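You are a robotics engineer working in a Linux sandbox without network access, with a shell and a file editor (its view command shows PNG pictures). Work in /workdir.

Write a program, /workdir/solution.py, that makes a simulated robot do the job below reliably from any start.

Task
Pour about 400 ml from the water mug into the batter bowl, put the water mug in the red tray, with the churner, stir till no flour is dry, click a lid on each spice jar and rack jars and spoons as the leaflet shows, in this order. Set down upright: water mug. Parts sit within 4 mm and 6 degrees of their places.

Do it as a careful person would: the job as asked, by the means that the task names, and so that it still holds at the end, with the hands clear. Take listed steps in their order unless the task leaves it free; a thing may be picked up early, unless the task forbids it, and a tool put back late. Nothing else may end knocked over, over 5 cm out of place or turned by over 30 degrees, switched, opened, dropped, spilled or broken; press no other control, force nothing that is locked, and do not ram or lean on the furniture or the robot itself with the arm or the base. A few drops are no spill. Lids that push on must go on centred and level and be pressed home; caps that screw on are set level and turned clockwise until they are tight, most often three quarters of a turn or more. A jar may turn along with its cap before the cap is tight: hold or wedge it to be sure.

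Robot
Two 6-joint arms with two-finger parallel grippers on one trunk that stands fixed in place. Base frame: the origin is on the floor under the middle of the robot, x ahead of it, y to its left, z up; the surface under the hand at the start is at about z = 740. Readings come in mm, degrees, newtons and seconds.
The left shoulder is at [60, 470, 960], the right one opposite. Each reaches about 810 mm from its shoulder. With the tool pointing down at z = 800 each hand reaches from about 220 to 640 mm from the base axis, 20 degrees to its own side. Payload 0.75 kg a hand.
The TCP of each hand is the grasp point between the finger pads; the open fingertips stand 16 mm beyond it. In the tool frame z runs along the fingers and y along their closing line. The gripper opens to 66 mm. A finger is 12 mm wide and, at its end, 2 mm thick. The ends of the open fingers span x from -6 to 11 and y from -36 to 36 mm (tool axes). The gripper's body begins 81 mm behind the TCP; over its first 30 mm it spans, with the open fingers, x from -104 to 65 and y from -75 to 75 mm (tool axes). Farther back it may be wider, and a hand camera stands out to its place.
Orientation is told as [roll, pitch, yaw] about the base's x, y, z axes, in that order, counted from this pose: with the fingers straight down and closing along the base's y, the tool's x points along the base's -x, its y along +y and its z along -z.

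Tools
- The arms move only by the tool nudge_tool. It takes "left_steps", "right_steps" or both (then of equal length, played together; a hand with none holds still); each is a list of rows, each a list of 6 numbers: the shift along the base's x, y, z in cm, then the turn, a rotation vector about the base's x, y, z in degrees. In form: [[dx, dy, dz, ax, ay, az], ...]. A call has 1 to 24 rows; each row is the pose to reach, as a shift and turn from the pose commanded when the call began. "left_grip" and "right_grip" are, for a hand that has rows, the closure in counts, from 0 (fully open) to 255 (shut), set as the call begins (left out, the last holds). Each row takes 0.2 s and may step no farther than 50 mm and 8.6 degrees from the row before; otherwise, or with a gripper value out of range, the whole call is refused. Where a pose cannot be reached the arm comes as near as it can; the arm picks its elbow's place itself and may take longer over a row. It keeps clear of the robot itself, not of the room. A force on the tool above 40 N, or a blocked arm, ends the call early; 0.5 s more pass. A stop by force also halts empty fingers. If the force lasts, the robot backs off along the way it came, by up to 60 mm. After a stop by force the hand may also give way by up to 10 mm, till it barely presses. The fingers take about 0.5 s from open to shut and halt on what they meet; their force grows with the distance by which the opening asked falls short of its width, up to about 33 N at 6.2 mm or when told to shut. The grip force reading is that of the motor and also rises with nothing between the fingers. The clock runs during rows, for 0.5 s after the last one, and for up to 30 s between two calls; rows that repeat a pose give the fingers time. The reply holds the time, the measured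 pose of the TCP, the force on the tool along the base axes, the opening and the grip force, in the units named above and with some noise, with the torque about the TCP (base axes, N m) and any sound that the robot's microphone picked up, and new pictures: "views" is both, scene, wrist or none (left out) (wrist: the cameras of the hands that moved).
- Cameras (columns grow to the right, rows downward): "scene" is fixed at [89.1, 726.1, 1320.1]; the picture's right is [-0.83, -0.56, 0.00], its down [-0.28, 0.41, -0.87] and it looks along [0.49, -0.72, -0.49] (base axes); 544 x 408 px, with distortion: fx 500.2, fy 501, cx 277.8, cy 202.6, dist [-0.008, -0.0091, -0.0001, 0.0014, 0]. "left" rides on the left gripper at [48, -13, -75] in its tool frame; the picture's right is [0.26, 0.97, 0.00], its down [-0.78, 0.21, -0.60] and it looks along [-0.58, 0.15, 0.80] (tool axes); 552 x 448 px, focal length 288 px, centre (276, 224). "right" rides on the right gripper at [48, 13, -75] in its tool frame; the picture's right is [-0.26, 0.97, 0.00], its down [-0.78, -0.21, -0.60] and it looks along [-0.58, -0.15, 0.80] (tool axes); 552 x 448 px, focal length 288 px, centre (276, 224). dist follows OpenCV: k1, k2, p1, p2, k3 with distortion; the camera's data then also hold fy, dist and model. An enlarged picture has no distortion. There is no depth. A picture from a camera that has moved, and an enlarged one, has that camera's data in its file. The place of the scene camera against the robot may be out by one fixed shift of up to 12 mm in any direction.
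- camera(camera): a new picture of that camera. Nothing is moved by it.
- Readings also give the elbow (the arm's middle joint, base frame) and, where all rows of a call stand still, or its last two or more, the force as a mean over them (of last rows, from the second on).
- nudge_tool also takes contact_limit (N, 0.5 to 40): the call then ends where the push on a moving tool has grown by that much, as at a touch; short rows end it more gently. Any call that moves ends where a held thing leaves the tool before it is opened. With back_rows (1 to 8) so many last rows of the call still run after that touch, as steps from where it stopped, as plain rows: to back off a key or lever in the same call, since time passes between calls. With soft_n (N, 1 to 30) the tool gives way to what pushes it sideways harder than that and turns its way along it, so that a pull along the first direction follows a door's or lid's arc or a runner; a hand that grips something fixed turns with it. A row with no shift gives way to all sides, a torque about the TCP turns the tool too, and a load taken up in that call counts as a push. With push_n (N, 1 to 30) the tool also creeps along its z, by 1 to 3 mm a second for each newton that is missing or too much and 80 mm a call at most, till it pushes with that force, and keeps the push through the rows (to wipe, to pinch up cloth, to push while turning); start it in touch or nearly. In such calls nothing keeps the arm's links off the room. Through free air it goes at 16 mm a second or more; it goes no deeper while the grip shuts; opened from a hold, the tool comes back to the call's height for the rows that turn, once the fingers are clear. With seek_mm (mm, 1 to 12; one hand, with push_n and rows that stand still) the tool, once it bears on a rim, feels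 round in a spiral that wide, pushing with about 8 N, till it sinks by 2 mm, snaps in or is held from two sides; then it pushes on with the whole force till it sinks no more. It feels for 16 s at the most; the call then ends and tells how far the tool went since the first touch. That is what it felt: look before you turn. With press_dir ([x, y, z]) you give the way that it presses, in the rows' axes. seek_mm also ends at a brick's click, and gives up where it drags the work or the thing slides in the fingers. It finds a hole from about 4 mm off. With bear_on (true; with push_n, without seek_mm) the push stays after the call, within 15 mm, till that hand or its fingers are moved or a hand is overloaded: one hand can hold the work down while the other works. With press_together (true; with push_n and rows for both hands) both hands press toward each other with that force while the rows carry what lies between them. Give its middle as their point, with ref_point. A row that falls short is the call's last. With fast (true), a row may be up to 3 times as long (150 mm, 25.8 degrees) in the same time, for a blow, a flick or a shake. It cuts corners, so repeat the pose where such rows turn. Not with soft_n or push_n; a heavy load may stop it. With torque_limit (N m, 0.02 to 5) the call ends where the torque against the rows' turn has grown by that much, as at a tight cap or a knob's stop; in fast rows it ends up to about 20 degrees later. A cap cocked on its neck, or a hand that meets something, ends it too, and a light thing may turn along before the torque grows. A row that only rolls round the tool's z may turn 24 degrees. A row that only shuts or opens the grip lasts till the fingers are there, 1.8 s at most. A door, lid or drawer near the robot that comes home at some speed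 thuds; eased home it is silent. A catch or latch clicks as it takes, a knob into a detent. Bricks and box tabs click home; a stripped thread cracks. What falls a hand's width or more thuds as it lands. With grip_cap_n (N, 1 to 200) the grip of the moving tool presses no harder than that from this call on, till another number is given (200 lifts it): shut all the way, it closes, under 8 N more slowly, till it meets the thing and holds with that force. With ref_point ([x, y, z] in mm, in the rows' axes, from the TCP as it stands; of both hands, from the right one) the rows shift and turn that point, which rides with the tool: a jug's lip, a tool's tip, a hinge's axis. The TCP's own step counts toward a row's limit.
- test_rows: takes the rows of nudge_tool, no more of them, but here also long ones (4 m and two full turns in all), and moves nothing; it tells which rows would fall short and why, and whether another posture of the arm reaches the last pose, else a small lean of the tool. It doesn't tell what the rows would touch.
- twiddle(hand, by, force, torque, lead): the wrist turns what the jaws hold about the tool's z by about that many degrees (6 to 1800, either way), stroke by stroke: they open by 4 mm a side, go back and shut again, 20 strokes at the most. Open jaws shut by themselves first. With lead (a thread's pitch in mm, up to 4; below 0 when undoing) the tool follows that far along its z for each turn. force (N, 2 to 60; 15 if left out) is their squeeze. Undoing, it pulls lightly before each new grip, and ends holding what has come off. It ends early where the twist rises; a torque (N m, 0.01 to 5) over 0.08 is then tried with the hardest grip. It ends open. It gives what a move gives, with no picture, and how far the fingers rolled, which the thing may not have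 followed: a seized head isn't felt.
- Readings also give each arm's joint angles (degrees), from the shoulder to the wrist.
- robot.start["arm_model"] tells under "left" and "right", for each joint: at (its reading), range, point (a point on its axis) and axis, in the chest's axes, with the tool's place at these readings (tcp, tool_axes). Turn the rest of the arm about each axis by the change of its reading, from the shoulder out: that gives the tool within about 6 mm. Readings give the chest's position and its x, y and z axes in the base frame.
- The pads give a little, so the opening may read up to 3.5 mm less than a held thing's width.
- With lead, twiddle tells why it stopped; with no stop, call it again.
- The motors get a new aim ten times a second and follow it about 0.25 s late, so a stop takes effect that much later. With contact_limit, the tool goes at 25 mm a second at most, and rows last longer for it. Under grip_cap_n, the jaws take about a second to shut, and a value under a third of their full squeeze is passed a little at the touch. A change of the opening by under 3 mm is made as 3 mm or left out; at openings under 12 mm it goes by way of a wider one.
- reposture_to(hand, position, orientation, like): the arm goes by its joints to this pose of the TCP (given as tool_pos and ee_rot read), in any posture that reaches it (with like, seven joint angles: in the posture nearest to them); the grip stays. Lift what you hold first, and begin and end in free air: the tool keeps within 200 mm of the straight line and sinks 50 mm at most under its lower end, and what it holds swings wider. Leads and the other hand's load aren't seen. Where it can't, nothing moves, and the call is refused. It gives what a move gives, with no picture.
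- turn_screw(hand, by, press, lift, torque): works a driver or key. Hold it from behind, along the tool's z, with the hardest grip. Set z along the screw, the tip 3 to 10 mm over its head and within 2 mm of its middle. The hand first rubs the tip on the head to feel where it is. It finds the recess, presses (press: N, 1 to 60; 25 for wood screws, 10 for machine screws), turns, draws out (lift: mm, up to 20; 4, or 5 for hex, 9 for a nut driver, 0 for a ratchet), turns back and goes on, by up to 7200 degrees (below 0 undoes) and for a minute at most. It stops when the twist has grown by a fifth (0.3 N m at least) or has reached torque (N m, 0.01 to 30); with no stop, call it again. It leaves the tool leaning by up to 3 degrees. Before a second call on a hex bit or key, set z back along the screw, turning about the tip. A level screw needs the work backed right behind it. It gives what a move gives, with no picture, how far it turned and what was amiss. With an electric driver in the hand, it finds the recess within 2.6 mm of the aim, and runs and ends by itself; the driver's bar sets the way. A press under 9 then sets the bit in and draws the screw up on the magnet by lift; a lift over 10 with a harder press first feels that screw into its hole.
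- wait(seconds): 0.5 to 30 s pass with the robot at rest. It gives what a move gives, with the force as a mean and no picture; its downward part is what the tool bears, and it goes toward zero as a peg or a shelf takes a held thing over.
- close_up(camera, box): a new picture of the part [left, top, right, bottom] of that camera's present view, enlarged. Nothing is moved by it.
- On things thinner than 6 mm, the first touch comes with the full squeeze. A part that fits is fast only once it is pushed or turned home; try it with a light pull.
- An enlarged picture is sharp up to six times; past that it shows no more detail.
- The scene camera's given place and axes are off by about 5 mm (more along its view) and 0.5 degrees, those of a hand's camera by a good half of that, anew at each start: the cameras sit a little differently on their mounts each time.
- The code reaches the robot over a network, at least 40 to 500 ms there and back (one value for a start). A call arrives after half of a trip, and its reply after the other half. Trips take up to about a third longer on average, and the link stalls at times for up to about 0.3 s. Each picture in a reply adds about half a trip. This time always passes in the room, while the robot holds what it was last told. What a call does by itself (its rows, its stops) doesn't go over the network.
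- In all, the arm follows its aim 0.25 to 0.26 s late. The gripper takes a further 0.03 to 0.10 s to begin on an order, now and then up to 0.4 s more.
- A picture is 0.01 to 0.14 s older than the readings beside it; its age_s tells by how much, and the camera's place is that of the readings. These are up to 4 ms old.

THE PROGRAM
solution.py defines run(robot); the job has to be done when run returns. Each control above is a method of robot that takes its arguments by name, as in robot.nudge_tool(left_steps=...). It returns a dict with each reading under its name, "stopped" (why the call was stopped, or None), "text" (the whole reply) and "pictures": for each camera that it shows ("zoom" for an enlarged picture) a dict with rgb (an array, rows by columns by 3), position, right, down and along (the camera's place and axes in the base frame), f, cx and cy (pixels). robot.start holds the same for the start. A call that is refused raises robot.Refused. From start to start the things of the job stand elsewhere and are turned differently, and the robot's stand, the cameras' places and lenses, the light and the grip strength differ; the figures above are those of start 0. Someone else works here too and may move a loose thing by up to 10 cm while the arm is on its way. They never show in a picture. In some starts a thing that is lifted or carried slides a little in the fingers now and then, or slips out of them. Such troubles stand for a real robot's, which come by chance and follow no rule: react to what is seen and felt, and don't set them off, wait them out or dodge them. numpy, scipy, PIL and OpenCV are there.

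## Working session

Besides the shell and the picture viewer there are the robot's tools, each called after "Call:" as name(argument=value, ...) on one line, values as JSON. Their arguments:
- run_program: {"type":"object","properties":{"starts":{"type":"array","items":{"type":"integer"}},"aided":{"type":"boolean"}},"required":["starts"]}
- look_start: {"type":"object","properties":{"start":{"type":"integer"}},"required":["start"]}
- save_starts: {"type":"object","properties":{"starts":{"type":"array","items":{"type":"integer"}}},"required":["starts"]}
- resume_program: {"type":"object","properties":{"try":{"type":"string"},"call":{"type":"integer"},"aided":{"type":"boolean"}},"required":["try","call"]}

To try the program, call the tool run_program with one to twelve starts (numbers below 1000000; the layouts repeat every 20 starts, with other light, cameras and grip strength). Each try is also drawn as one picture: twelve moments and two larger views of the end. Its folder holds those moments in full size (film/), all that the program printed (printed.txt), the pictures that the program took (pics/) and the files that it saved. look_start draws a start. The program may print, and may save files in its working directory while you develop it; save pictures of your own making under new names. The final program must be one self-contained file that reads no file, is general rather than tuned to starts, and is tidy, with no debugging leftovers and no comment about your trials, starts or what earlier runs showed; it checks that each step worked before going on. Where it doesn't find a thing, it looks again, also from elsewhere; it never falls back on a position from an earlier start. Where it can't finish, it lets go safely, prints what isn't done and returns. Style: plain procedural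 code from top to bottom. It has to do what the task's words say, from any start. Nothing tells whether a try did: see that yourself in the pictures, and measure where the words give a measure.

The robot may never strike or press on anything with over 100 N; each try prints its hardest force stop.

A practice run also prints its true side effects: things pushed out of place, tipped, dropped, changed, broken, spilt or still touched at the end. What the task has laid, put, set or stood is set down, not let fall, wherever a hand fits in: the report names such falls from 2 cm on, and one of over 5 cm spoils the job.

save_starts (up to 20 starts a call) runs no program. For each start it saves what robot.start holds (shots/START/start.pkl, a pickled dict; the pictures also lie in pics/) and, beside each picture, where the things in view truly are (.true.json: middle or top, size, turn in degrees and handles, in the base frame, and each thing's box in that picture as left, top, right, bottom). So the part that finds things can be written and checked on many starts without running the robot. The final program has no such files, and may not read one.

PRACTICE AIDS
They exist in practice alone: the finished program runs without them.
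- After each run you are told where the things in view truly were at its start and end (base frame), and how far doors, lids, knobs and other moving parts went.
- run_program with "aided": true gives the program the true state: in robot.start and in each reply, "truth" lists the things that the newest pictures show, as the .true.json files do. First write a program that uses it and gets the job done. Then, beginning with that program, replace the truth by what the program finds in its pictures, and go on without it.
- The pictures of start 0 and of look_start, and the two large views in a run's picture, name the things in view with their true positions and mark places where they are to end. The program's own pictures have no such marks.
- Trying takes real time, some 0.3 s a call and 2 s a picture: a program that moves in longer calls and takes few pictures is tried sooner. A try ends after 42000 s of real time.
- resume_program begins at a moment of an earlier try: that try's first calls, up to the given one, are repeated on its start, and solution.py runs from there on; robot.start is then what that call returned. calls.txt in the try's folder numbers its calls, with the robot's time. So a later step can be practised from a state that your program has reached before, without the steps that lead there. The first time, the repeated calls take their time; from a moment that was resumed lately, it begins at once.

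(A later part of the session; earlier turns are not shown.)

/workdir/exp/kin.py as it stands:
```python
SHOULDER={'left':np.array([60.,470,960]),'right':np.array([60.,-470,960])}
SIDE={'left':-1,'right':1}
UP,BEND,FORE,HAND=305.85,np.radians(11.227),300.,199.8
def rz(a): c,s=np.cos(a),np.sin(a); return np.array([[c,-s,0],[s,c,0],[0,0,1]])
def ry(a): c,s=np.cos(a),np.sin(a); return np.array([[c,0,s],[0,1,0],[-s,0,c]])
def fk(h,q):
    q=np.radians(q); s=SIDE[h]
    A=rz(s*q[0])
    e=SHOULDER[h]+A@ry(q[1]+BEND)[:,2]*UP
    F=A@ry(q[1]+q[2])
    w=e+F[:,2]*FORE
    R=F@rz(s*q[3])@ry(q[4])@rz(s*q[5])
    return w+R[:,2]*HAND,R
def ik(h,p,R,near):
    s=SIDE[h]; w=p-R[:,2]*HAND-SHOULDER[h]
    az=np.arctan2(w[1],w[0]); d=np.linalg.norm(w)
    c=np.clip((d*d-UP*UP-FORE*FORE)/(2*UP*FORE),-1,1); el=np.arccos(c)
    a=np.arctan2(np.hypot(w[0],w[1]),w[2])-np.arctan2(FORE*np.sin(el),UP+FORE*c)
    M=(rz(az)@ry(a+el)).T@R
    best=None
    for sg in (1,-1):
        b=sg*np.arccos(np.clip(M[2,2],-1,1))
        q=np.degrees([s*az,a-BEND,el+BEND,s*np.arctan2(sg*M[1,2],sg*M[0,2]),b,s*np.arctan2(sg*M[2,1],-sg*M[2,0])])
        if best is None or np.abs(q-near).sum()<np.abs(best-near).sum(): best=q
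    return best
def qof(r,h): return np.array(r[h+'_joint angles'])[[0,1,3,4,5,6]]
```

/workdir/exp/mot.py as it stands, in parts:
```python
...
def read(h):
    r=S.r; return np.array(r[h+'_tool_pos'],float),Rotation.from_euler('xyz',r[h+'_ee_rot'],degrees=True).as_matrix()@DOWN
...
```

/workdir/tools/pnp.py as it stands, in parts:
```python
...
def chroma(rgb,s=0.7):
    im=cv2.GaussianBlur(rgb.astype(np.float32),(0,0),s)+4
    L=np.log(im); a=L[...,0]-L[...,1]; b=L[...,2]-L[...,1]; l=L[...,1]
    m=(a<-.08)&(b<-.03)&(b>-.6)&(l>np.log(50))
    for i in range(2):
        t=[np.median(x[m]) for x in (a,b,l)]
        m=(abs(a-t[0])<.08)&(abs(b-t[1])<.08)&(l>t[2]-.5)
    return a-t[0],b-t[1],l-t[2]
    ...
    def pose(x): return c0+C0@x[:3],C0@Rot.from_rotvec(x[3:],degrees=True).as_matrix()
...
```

Call:
run_program(starts=[0])

```text
start 0: the program ran to its end; ended at 236 s after 190 calls; force stops 3, the hardest at 46 N; side effects: none; picture: runs/007_start0/film.png
truly, at the start (base frame, mm): water mug middle [539.0, 286.0, 805.0], turned 109.0 degrees; batter bowl middle [640.0, 100.0, 780.0], turned -92.0 degrees; mug tray top [734.0, 281.0, 745.0], turned -86.0 degrees; churner middle [455.0, 146.0, 756.0], turned -1.0 degrees; teak spice rack middle [688.0, -176.0, 754.0], turned -92.0 degrees; turmeric jar middle [459.0, -82.0, 769.0], turned -33.0 degrees; chilli jar middle [315.0, -185.0, 769.0], turned -129.0 degrees; mustard jar middle [545.0, -297.0, 769.0], turned -46.0 degrees; salt jar middle [547.0, -162.0, 769.0], turned -137.0 degrees; cumin jar middle [461.0, -318.0, 769.0], turned 82.0 degrees; coriander jar middle [373.0, -276.0, 769.0], turned 89.0 degrees; tasting spoon middle [772.0, -435.0, 758.0], turned -78.0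 degrees; tasting spoon middle [684.0, -482.0, 758.0], turned -104.0 degrees; steel jar lid middle [376.0, 252.0, 747.0], turned 15.0 degrees; steel jar lid middle [561.0, -58.0, 747.0], turned -102.0 degrees; steel jar lid middle [347.0, 90.0, 747.0], turned 167.0 degrees
truly, at the end (base frame, mm): water mug middle [539.0, 286.0, 805.0], turned 109.0 degrees; batter bowl middle [640.0, 100.0, 780.0], turned -92.0 degrees; mug tray top [734.0, 281.0, 745.0], turned -86.0 degrees; churner middle [455.0, 146.0, 756.0], turned -1.0 degrees; teak spice rack middle [688.0, -176.0, 754.0], turned -92.0 degrees; turmeric jar middle [459.0, -82.0, 769.0], turned -33.0 degrees; chilli jar middle [315.0, -185.0, 769.0], turned -129.0 degrees; mustard jar middle [545.0, -297.0, 769.0], turned -46.0 degrees; salt jar middle [547.0, -162.0, 769.0], turned -137.0 degrees; cumin jar middle [461.0, -318.0, 769.0], turned 82.0 degrees; coriander jar middle [373.0, -276.0, 769.0], turned 89.0 degrees; tasting spoon middle [772.0, -435.0, 758.0], turned -78.0 degrees; tasting spoon middle [684.0, -482.0, 758.0], turned -104.0 degrees; steel jar lid middle [376.0, 252.0, 747.0], turned 15.0 degrees; steel jar lid middle [561.0, -58.0, 747.0], turned -102.0 degrees; steel jar lid middle [347.0, 90.0, 747.0], turned 167.0 degrees
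56.5] lag [-0.02  3.93 -0.7  -0.44 -3.23  1.01] [-9.7, -1.14, 19.57] [-0.03, 0.29, -0.03] None
720 [ 478.1 -428.9  756.8] lag [-0.03  5.45 -0.97 -0.44 -4.49  0.99] [-19.34, -3.27, 35.61] [0.04, -0.01, 0.01] stopped in row 4 (right hand): the force on the tool passed its limit at 45 N (the readings are from after the stop); the commanded pose is now the measured one
710 [ 478.4 -429.   756.5] lag [-0.01  6.95 -1.36 -0.45 -5.39  1.11] [-9.37, -1.99, 20.63] [-0.05, 0.36, 0.0] None
700 [ 478.1 -428.9  756.8] lag [-0.03  8.48 -1.69 -0.44 -6.7   1.09] None [-0.05, -0.04, 0.04] stopped in row 3 (right hand): the force on the tool passed its limit at 46 N (the readings are from after the stop); the commanded pose is now the measured one
710 [ 475.2 -429.   758.5] lag [-0.06  7.18 -1.28 -0.43 -6.7   1.05] [2.55, -0.02, -4.72] [0.01, -0.18, 0.0] None
720 [ 475.  -429.   768.6] lag [-0.06  7.09 -1.03 -0.42 -6.86  1.03] [1.69, -0.04, -4.5] [0.03, -0.17, 0.0] None
730 [ 474.3 -429.   778. ] lag [-0.07  6.93 -0.83 -0.41 -7.    1.01] [0.29, -0.03, -4.06] [0.04, -0.17, -0.05] None
740 [ 474.2 -428.9  787.6] lag [-0.04  6.75 -0.56 -0.53 -7.09  1.12] [0.56, 0.35, -4.43] [0.05, -0.19, 0.0] None
750 [ 474.5 -429.1  797.3] lag [-0.01  6.48 -0.1  -0.52 -7.38  1.13] [-0.22, -0.04, -4.53] [0.05, -0.14, -0.02] None
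760 [ 474.4 -429.1  806.8] lag [-0.01  6.23  0.24 -0.51 -7.58  1.11] [-0.46, -0.15, -4.9] [0.05, -0.17, 0.03] None
770 [ 475.5 -429.1  816.4] lag [ 0.01  5.92  0.72 -0.5  -7.64  1.11] [0.01, 0.19, -4.34] [0.03, -0.17, -0.01] None
t: 227.5
left_tool_pos: [318.7, 152.4, 1064.1]
left_ee_rot: [0.8, 0.7, -0.1]
left_wrist_force: [-0.6, 0.1, 0.2]
left_torque: [-0.02, 0.0, -0.02]
left_finger_gap: 66.1
left_gripper_force: 0.1
left_joint angles: [50.8, 10.7, 0.0, 75.5, 0.0, 94.9, 50.7]
left_elbow: [132.0, 382.0, 1244.1]
right_tool_pos: [482.2, -428.3, 796.8]
right_ee_rot: [0.3, -0.9, 5.8]
right_wrist_force: [1.2, -0.1, 2.7]
right_torque: [0.01, 0.2, 0.0]
right_finger_gap: 0.0
right_gripper_force: 0.1
right_joint angles: [5.5, 28.7, 0.0, 102.7, 0.5, 47.8, -0.7]
right_elbow: [255.0, -451.0, 1195.2]
right joints allow a turn about the tool's z of: [170.0, -170.0]
chest position: [-0.1, 0.1, 960.1]
chest axes: [[1.0, 0.0, 0.0], [0
[ 481.9 -428.4  796.1] [0.03, 0.07, 2.56]
[ 481.4 -428.4  795.9] [2.14, 0.22, 0.01]
[ 479.2 -428.4  795.8] [4.48, 0.42, -2.14]
[ 477.2 -428.8  796. ] [4.73, 0.14, -4.18]
[ 475.6 -428.9  798.8] [1.45, 0.35, -4.45]
[ 475.3 -429.1  837.6] [-0.06, -0.03, -3.9]
```

```bash
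cd /workdir; cat $(ls -d runs/*_start0 | tail -1)/printed.txt
```

```text
0 [ 0.06  0.28  0.43  0.24  0.29  0.28  0.31  0.27  0.   -0.09 -0.12 -0.    0.11 -0.02 -0.02 -0.07 -0.16 -0.13 -0.02 -0.15  0.1   0.3   0.31  0.33]
1 [-0.15  0.15  0.05 -0.07  0.03  0.14 -0.09  0.21 -0.1  -0.41 -0.71 -1.03 -1.28 -1.43 -1.6  -1.69 -1.44 -1.54 -1.7  -1.53 -1.18 -0.9  -0.58 -0.3 ]
2 [-0.13 -0.02 -0.17 -0.24 -0.39 -0.26 -0.02 -0.38 -0.71 -0.9  -0.98 -1.17 -0.75 -0.85 -0.93 -0.68 -0.55 -0.68 -0.95 -0.84 -0.36 -0.13 -0.25 -0.29]
3 [-0.28 -0.08 -0.36 -0.16 -0.32 -0.12 -0.41 -0.21 -0.41 -0.49 -0.69 -0.29 -0.49 -0.69 -0.88 -0.36 -0.56 -0.76 -0.36 -0.56 -0.36 -0.16 -0.32 -0.24]
4 [ 0.18  0.38  0.33  0.54  0.22  0.43  0.54  0.35  0.03 -0.16 -0.37  0.18 -0.02 -0.23 -0.09 -0.18 -0.28 -0.18 -0.38  0.01  0.22  0.27  0.35  0.03]
5 [0.62 0.82 0.73 0.93 0.83 0.84 0.76 0.96 0.75 0.55 0.35 0.64 0.44 0.24 0.44 0.24 0.33 0.23 0.42 0.22 0.52 0.62 0.53 0.73]
after [2, 3, 3, 3, 3, 3] [-0.06 -1.71 -0.66 -0.5  -0.02  0.32]
   wait 1 [-0.06 -1.69 -0.51 -0.49  0.    0.51]
   wait 2 [-0.04 -1.64 -0.35 -0.48 -0.11  0.53]
   wait 5 [-0.02 -1.47 -0.26 -0.48 -0.07  0.54]
after [-2, -3, -3, -3, -3, -3] [ 0.04  0.03 -0.34 -0.36  0.52  0.64]
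   wait 1 [ 0.02  0.01 -0.47 -0.36  0.56  0.62]
   wait 2 [ 0.04 -0.1  -0.47 -0.36  0.47  0.64]
   wait 5 [ 0.02 -0.16 -0.56 -0.36  0.42  0.61]
after [2, -3, 3, -3, 3, -3] [-0.08  0.01 -1.17  0.01 -0.04  0.82]
   wait 1 [-0.08 -0.1  -1.06  0.    0.06  0.52]
   wait 2 [-0.04 -0.11 -0.89  0.    0.01  0.56]
   wait 5 [-0.   -0.21 -0.68 -0.12 -0.01  0.56]
800 [ 477.6 -429.2  797.9] lag [ 0.   -0.03 -0.48 -0.4   0.31  0.66] [1.57, 0.08, 2.5] [-0.05, 0.24, 0.03] None
775 [ 477.9 -429.1  773.6] lag [-0.01 -0.01 -0.36 -0.42  0.17  0.69] [1.62, -0.04, 2.05] [-0.05, 0.19, 0.03] None
765 [ 478.  -429.1  764. ] lag [-0.01 -0.02 -0.23 -0.43 -0.05  0.8 ] [0.84, 0.22, 2.31] [-0.01, 0.18, 0.02] None
760 [ 477.2 -429.3  758.4] lag [ 0.01 -0.   -0.44 -0.44  0.14  0.83] [0.7, 0.29, 2.54] [-0.06, 0.19, 0.04] None
756 [ 477.3 -429.2  756.8] lag [-0.    0.26 -0.32 -0.44 -0.34  0.82] [-2.0, -0.39, 9.21] [-0.05, 0.22, 0.02] None
752 [ 477.4 -429.3  756.7] lag [ 0.01  0.83 -0.41 -0.44 -0.73  0.83] [-6.13, -0.7, 16.64] [0.01, 0.3, 0.02] None
748 [ 477.6 -429.4  756.4] lag [ 0.03  1.32 -0.38 -0.44 -1.25  0.85] [-10.9, -1.04, 26.42] [-0.01, 0.38, 0.0] None
744 [ 477.6 -429.7  756.1] lag [ 0.07  1.89 -0.51 -0.44 -1.58  0.89] [-14.25, -1.45, 35.49] [-0.04, 0.47, 0.01] None
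740 [ 477.5 -428.5  756.8] lag [-0.09  2.55 -0.56 -0.44 -2.2   1.03] None [-0.02, 0.15, 0.01] stopped in row 3 (right hand): the force on the tool passed its limit at 43 N (the readings are from after the stop); the commanded pose is now the measured one
735 [ 477.9 -428.6  756.6] lag [-0.07  3.27 -0.71 -0.44 -2.57  0.95] [-3.71, -0.48, 9.67] [-0.03, 0.3, 0.0] None
730 [ 478.3 -429.   756.5] lag [-0.02  3.93 -0.7  -0.44 -3.23  1.01] [-9.7, -1.14, 19.57] [-0.03, 0.29, -0.03] None
720 [ 478.1 -428.9  756.8] lag [-0.03  5.45 -0.97 -0.44 -4.49  0.99] [-19.34, -3.27, 35.61] [0.04, -0.01, 0.01] stopped in row 4 (right hand): the force on the tool passed its limit at 45 N (the readings are from after the stop); the commanded pose is now the measured one
710 [ 478.4 -429.   756.5] lag [-0.01  6.95 -1.36 -0.45 -5.39  1.11] [-9.37, -1.99, 20.63] [-0.05, 0.36, 0.0] None
700 [ 478.1 -428.9  756.8] lag [-0.03  8.48 -1.69 -0.44 -6.7   1.09] None [-0.05, -0.04, 0.04] stopped in row 3 (right hand): the force on the tool passed its limit at 46 N (the readings are from after the stop); the commanded pose is now the measured one
710 [ 475.2 -429.   758.5] lag [-0.06  7.18 -1.28 -0.43 -6.7   1.05] [2.55, -0.02, -4.72] [0.01, -0.18, 0.0] None
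720 [ 475.  -429.   768.6] lag [-0.06  7.09 -1.03 -0.42 -6.86  1.03] [1.69, -0.04, -4.5] [0.03, -0.17, 0.0] None
730 [ 474.3 -429.   778. ] lag [-0.07  6.93 -0.83 -0.41 -7.    1.01] [0.29, -0.03, -4.06] [0.04, -0.17, -0.05] None
740 [ 474.2 -428.9  787.6] lag [-0.04  6.75 -0.56 -0.53 -7.09  1.12] [0.56, 0.35, -4.43] [0.05, -0.19, 0.0] None
750 [ 474.5 -429.1  797.3] lag [-0.01  6.48 -0.1  -0.52 -7.38  1.13] [-0.22, -0.04, -4.53] [0.05, -0.14, -0.02] None
760 [ 474.4 -429.1  806.8] lag [-0.01  6.23  0.24 -0.51 -7.58  1.11] [-0.46, -0.15, -4.9] [0.05, -0.17, 0.03] None
770 [ 475.5 -429.1  816.4] lag [ 0.01  5.92  0.72 -0.5  -7.64  1.11] [0.01, 0.19, -4.34] [0.03, -0.17, -0.01] None
t: 227.5
left_tool_pos: [318.7, 152.4, 1064.1]
left_ee_rot: [0.8, 0.7, -0.1]
left_wrist_force: [-0.6, 0.1, 0.2]
left_torque: [-0.02, 0.0, -0.02]
left_finger_gap: 66.1
left_gripper_force: 0.1
left_joint angles: [50.8, 10.7, 0.0, 75.5, 0.0, 94.9, 50.7]
left_elbow: [132.0, 382.0, 1244.1]
right_tool_pos: [482.2, -428.3, 796.8]
right_ee_rot: [0.3, -0.9, 5.8]
right_wrist_force: [1.2, -0.1, 2.7]
right_torque: [0.01, 0.2, 0.0]
right_finger_gap: 0.0
right_gripper_force: 0.1
right_joint angles: [5.5, 28.7, 0.0, 102.7, 0.5, 47.8, -0.7]
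right_elbow: [255.0, -451.0, 1195.2]
right joints allow a turn about the tool's z of: [170.0, -170.0]
chest position: [-0.1, 0.1, 960.1]
chest axes: [[1.0, 0.0, 0.0], [0
[ 481.9 -428.4  796.1] [0.03, 0.07, 2.56]
[ 481.4 -428.4  795.9] [2.14, 0.22, 0.01]
[ 479.2 -428.4  795.8] [4.48, 0.42, -2.14]
[ 477.2 -428.8  796. ] [4.73, 0.14, -4.18]
[ 475.6 -428.9  798.8] [1.45, 0.35, -4.45]
[ 475.3 -429.1  837.6] [-0.06, -0.03, -3.9]
```

```bash
cd /workdir
cat > /tmp/h.py <<'E'
import json,numpy as np
SH={'L':np.array([60,470.]),'R':np.array([60,-470.])}
def need(r,z,D=598):
    for t in range(0,91):
        a=np.radians(t)
        if np.hypot(r-200*np.sin(a),z+200*np.cos(a)-960)<D: return t
    return 99
for s in range(20):
    T={}
    for c in ['scene','left','right']:
        for t in json.load(open(f'shots/{s}/pics/000_{c}.true.json'))['things']: T[(t['name'],tuple(t.get('centre',t.get('top'))))]=t
    T=list(T.values()); rk=[t for t in T if 'rack' in t['name']][0]; a=np.radians(rk['yaw']); U=np.array([np.cos(a),np.sin(a)]); V=np.array([-U[1],U[0]])
    o=[]
    for n,u,v in [('turmeric',-119,40),('chilli',-55,40),('mustard',9,40),('salt',-119,-28),('cumin',-55,-28),('coriander',9,-28)]:
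        P=rk['centre'][:2]+U*u+V*v; J=np.array([t for t in T if n in t['name']][0]['centre'][:2])
        r={h:np.linalg.norm(P-SH[h]) for h in SH}; h=min(r,key=r.get)
        o.append(f"{n[:3]} {h}{r[h]:.0f}/{need(r[h],803):2d} (jar {np.linalg.norm(J-SH[h]):.0f})")
    P=rk['centre'][:2]+U*75; print(s,' '.join(o),'slot',int(np.linalg.norm(P-SH['R'])))
E
python3 /tmp/h.py
```

```text
0 tur R788/99 (jar 557) chi R755/53 (jar 382) mus R725/40 (jar 515) sal R732/43 (jar 576) cum R696/30 (jar 429) cor R664/20 (jar 368) slot 662
1 tur R702/32 (jar 478) chi R672/22 (jar 561) mus R646/15 (jar 474) sal R644/14 (jar 391) cum R611/ 5 (jar 603) cor R583/ 0 (jar 301) slot 587
2 tur R771/62 (jar 559) chi R745/48 (jar 686) mus R723/39 (jar 378) sal R711/35 (jar 542) cum R682/26 (jar 684) cor R659/18 (jar 804) slot 667
3 tur L750/50 (jar 719) chi R751/51 (jar 727) mus R717/37 (jar 598) sal L697/30 (jar 520) cum R695/30 (jar 544) cor R659/18 (jar 717) slot 651
4 tur R751/51 (jar 464) chi R714/36 (jar 392) mus R681/25 (jar 390) sal R699/31 (jar 541) cum R659/18 (jar 307) cor R622/ 8 (jar 511) slot 614
5 tur R719/38 (jar 553) chi R686/27 (jar 282) mus R657/18 (jar 543) sal R663/20 (jar 525) cum R627/ 9 (jar 483) cor R596/ 0 (jar 454) slot 595
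6 tur R787/99 (jar 294) chi R753/52 (jar 650) mus R723/39 (jar 497) sal R732/43 (jar 560) cum R695/30 (jar 435) cor R662/20 (jar 708) slot 659
7 tur R727/41 (jar 451) chi R693/29 (jar 546) mus R663/20 (jar 466) sal R672/22 (jar 557) cum R635/11 (jar 484) cor R602/ 2 (jar 571) slot 600
8 tur R749/50 (jar 481) chi R715/36 (jar 706) mus R685/26 (jar 705) sal R694/29 (jar 594) cum R657/18 (jar 370) cor R624/ 8 (jar 506) slot 621
9 tur R735/44 (jar 286) chi R703/32 (jar 626) mus R676/24 (jar 308) sal R678/24 (jar 506) cum R644/14 (jar 434) cor R614/ 5 (jar 530) slot 615
10 tur R691/28 (jar 479) chi R662/19 (jar 572) mus R639/13 (jar 341) sal R632/11 (jar 497) cum R601/ 2 (jar 436) cor R575/ 0 (jar 577) slot 581
11 tur L753/52 (jar 684) chi R749/50 (jar 717) mus R714/36 (jar 622) sal L699/31 (jar 617) cum R695/30 (jar 453) cor R657/18 (jar 632) slot 646
12 tur R780/71 (jar 315) chi R743/47 (jar 483) mus R710/35 (jar 475) sal R727/41 (jar 634) cum R687/27 (jar 612) cor R651/16 (jar 584) slot 644
13 tur R759/55 (jar 271) chi R726/40 (jar 604) mus R699/31 (jar 268) sal R702/32 (jar 565) cum R667/21 (jar 422) cor R637/12 (jar 355) slot 637
14 tur R722/39 (jar 451) chi R690/28 (jar 699) mus R663/20 (jar 442) sal R666/21 (jar 341) cum R631/10 (jar 427) cor R601/ 2 (jar 622) slot 601
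15 tur L727/41 (jar 851) chi R744/48 (jar 501) mus R705/33 (jar 453) sal L672/22 (jar 996) cum R693/29 (jar 508) cor R651/16 (jar 603) slot 634
16 tur R697/30 (jar 363) chi R666/21 (jar 551) mus R639/13 (jar 455) sal R641/13 (jar 499) cum R606/ 3 (jar 249) cor R576/ 0 (jar 376) slot 578
17 tur R728/41 (jar 395) chi R692/29 (jar 639) mus R660/19 (jar 366) sal R675/23 (jar 497) cum R635/12 (jar 695) cor R600/ 2 (jar 602) slot 594
18 tur R736/44 (jar 407) chi R707/34 (jar 551) mus R683/26 (jar 454) sal R678/24 (jar 521) cum R646/15 (jar 418) cor R619/ 7 (jar 466) slot 624
19 tur R779/70 (jar 312) chi R753/52 (jar 425) mus R732/43 (jar 293) sal R718/38 (jar 574) cum R690/28 (jar 512) cor R667/21 (jar 714) slot 676
```

```bash
cd /workdir
python3 - <<'E'
exec(open('tools/pnp.py').read().split("if __name__")[0])
import json,collections
D=collections.defaultdict(list)
for s in range(20):
    d=pickle.load(open(f'shots/{s}/start.pkl','rb'))
    for c in ['right','left']:
        a,b,l=chroma(d['pictures'][c]['rgb'])
        for t in json.load(open(f'shots/{s}/pics/000_{c}.true.json'))['things']:
            if 'box' not in t: continue
            x0,y0,x1,y1=t['box']; w,h=x1-x0,y1-y0
            n=t['name']
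            if 'jar' in n:
                if min(w,h)<24 or max(w,h)>1.6*min(w,h) or x0==0 or y0==0 or x1>=551: continue
                sl=np.s_[y0+h//4:y1-h//4,x0+w//4:x1-w//4]
                if n!='mustard jar' and (l[y0:y1,x0:x1]<-1.6).mean()>.05: continue
                D[n].append([np.median(z[sl]) for z in (a,b,l)])
            else:
                sl=np.s_[y0:y1,x0:x1]; m=(a[sl]>.12)&(l[sl]>-1.5)
                if 'bowl' in n: m=(b[sl]<-.05)&(l[sl]>0)&(a[sl]>.1)
                if m.sum()>300: D[n].append([np.median(z[sl][m]) for z in (a,b,l)])
for n,v in D.items():
    v=np.array(v); print(n.ljust(16),len(v),'med',np.median(v,0),'min',np.percentile(v,3,axis=0),'max',np.percentile(v,97,axis=0))
E
```

```text
teak spice rack  36 med [ 0.59 -0.43 -0.76] min [ 0.21 -0.52 -1.33] max [ 0.64  0.08 -0.61]
turmeric jar     21 med [ 0.49 -1.17 -0.11] min [ 0.44 -1.45 -0.25] max [ 0.53 -0.95 -0.03]
mustard jar      13 med [ 0.36  0.06 -1.15] min [ 0.31 -0.02 -1.39] max [ 0.41  0.1  -0.98]
salt jar         20 med [0.18 0.15 0.22] min [0.15 0.12 0.17] max [0.2  0.18 0.33]
tasting spoon    24 med [ 0.18  0.16 -0.04] min [ 0.17  0.14 -0.16] max [0.2  0.17 0.08]
steel jar lid    68 med [ 0.2   0.08 -0.27] min [ 0.18  0.06 -0.42] max [ 0.22  0.13 -0.04]
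water mug        18 med [ 0.19  0.1  -0.81] min [ 0.17  0.   -0.98] max [ 0.73  0.13 -0.54]
churner          37 med [ 0.55 -0.39 -0.62] min [ 0.47 -0.51 -0.73] max [ 0.6  -0.29 -0.52]
chilli jar       9 med [ 1.14 -0.12 -0.9 ] min [ 1.08 -0.2  -0.98] max [ 1.19 -0.08 -0.8 ]
coriander jar    17 med [ 0.07 -0.45 -0.27] min [ 0.05 -0.52 -0.41] max [ 0.09 -0.42 -0.11]
cumin jar        11 med [ 0.37 -0.23 -0.48] min [ 0.33 -0.25 -0.54] max [ 0.39 -0.19 -0.43]
batter bowl      10 med [ 0.24 -0.06  0.15] min [ 0.22 -0.07  0.12] max [ 0.25 -0.06  0.21]
```

```bash
cd /workdir; ls; ls exp tools runs; cat exp/mot.py
```

```text
exp
pics
runs
shots
solution.py
start0
tools
view
exp:
e1.py
e2.py
e3.py
e4.py
kin.py
lib0.py
mot.py

runs:
002_start1
003_start0
004_start0
005_start0
005_start12
005_start6
006_start0
007_start0

tools:
calib.py
edge.py
mont.py
pnp.py
sheet.py
import numpy as np, cv2, pickle
from types import SimpleNamespace as NS
from scipy.spatial.transform import Rotation
SHOULDER={'left':np.array([60.,470,960]),'right':np.array([60.,-470,960])}
SIDE={'left':-1,'right':1}
UP,BEND,FORE,HAND=305.85,np.radians(11.227),300.,199.8
DOWN=np.diag([-1.,1,-1])
def rz(a): c,s=np.cos(a),np.sin(a); return np.array([[c,-s,0],[s,c,0],[0,0,1]])
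def ry(a): c,s=np.cos(a),np.sin(a); return np.array([[c,0,s],[0,1,0],[-s,0,c]])
def turn(v): return Rotation.from_rotvec(v,degrees=True).as_matrix()
def rotvec(M): return Rotation.from_matrix(M).as_rotvec(degrees=True)
def tool_R(az,tilt=0,roll=0): return rz(np.radians(az))@ry(-np.radians(tilt))@DOWN@rz(np.radians(roll))
def fk(h,q):
    q=np.radians(q); s=SIDE[h]; A=rz(s*q[0])
    e=SHOULDER[h]+A@ry(q[1]+BEND)[:,2]*UP; F=A@ry(q[1]+q[2]); w=e+F[:,2]*FORE
    R=F@rz(s*q[3])@ry(q[4])@rz(s*q[5])
    return w+R[:,2]*HAND,R
def ik(h,p,R,near):
    s=SIDE[h]; w=p-R[:,2]*HAND-SHOULDER[h]
    az=np.arctan2(w[1],w[0]); d=np.linalg.norm(w)
    c=np.clip((d*d-UP*UP-FORE*FORE)/(2*UP*FORE),-1,1); el=np.arccos(c)
    a=np.arctan2(np.hypot(w[0],w[1]),w[2])-np.arctan2(FORE*np.sin(el),UP+FORE*c)
    M=(rz(az)@ry(a+el)).T@R; best=None
    for sg in (1,-1):
        b=sg*np.arccos(np.clip(M[2,2],-1,1))
        q=np.degrees([s*az,a-BEND,el+BEND,s*np.arctan2(sg*M[1,2],sg*M[0,2]),b,s*np.arctan2(sg*M[2,1],-sg*M[2,0])])
        if best is None or np.abs(q-near).sum()<np.abs(best-near).sum(): best=q
    return best
def jac(h,q):
    p,R=fk(h,q); J=[]
    for d in np.eye(6)*.01:
        a,B=fk(h,q+d); J.append(np.r_[a-p,rotvec(B@R.T)]/.01)
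    return np.array(J).T
S=NS(log=[])
def read(h):
    r=S.r; return np.array(r[h+'_tool_pos'],float),Rotation.from_euler('xyz',r[h+'_ee_rot'],degrees=True).as_matrix()@DOWN
def joints(h): return ik(h,*read(h),np.array(S.r[h+'_joint angles'])[[0,1,3,4,5,6]])
def call(name,**k):
    r=getattr(S.robot,name)(**k)
    if 'left_tool_pos' in r: S.r=r
    S.log.append((name,k,dict(r))); return r
def init(robot):
    S.robot=robot; S.r=robot.start; S.cmd={h:(read(h)[0]+[0,0,6],DOWN) for h in SIDE}
def send(h,qs,**k):
    p0,R0=S.cmd[h]; rows=[]
    for q in qs:
        p,R=fk(h,q); rows.append([float(x) for x in np.r_[(p-p0)/10,rotvec(R@R0.T)]])
    r=call('nudge_tool',**{h+'_steps':rows},**k); S.cmd[h]=(p,R); return r
def qcmd(h): return ik(h,*S.cmd[h],joints(h))
def jmove(h,q,**k):
    q0=qcmd(h); n=int(np.clip(np.abs(q-q0).max()/3,2,22))
    t=np.arange(1,n+1)/n; t=t*t*(3-2*t)
    return send(h,[q0+(q-q0)*s for s in t],**k)
def dump(): pickle.dump((S.robot.start,S.log),open('log.pkl','wb'))
np.set_printoptions(precision=2,suppress=True,linewidth=200)
```

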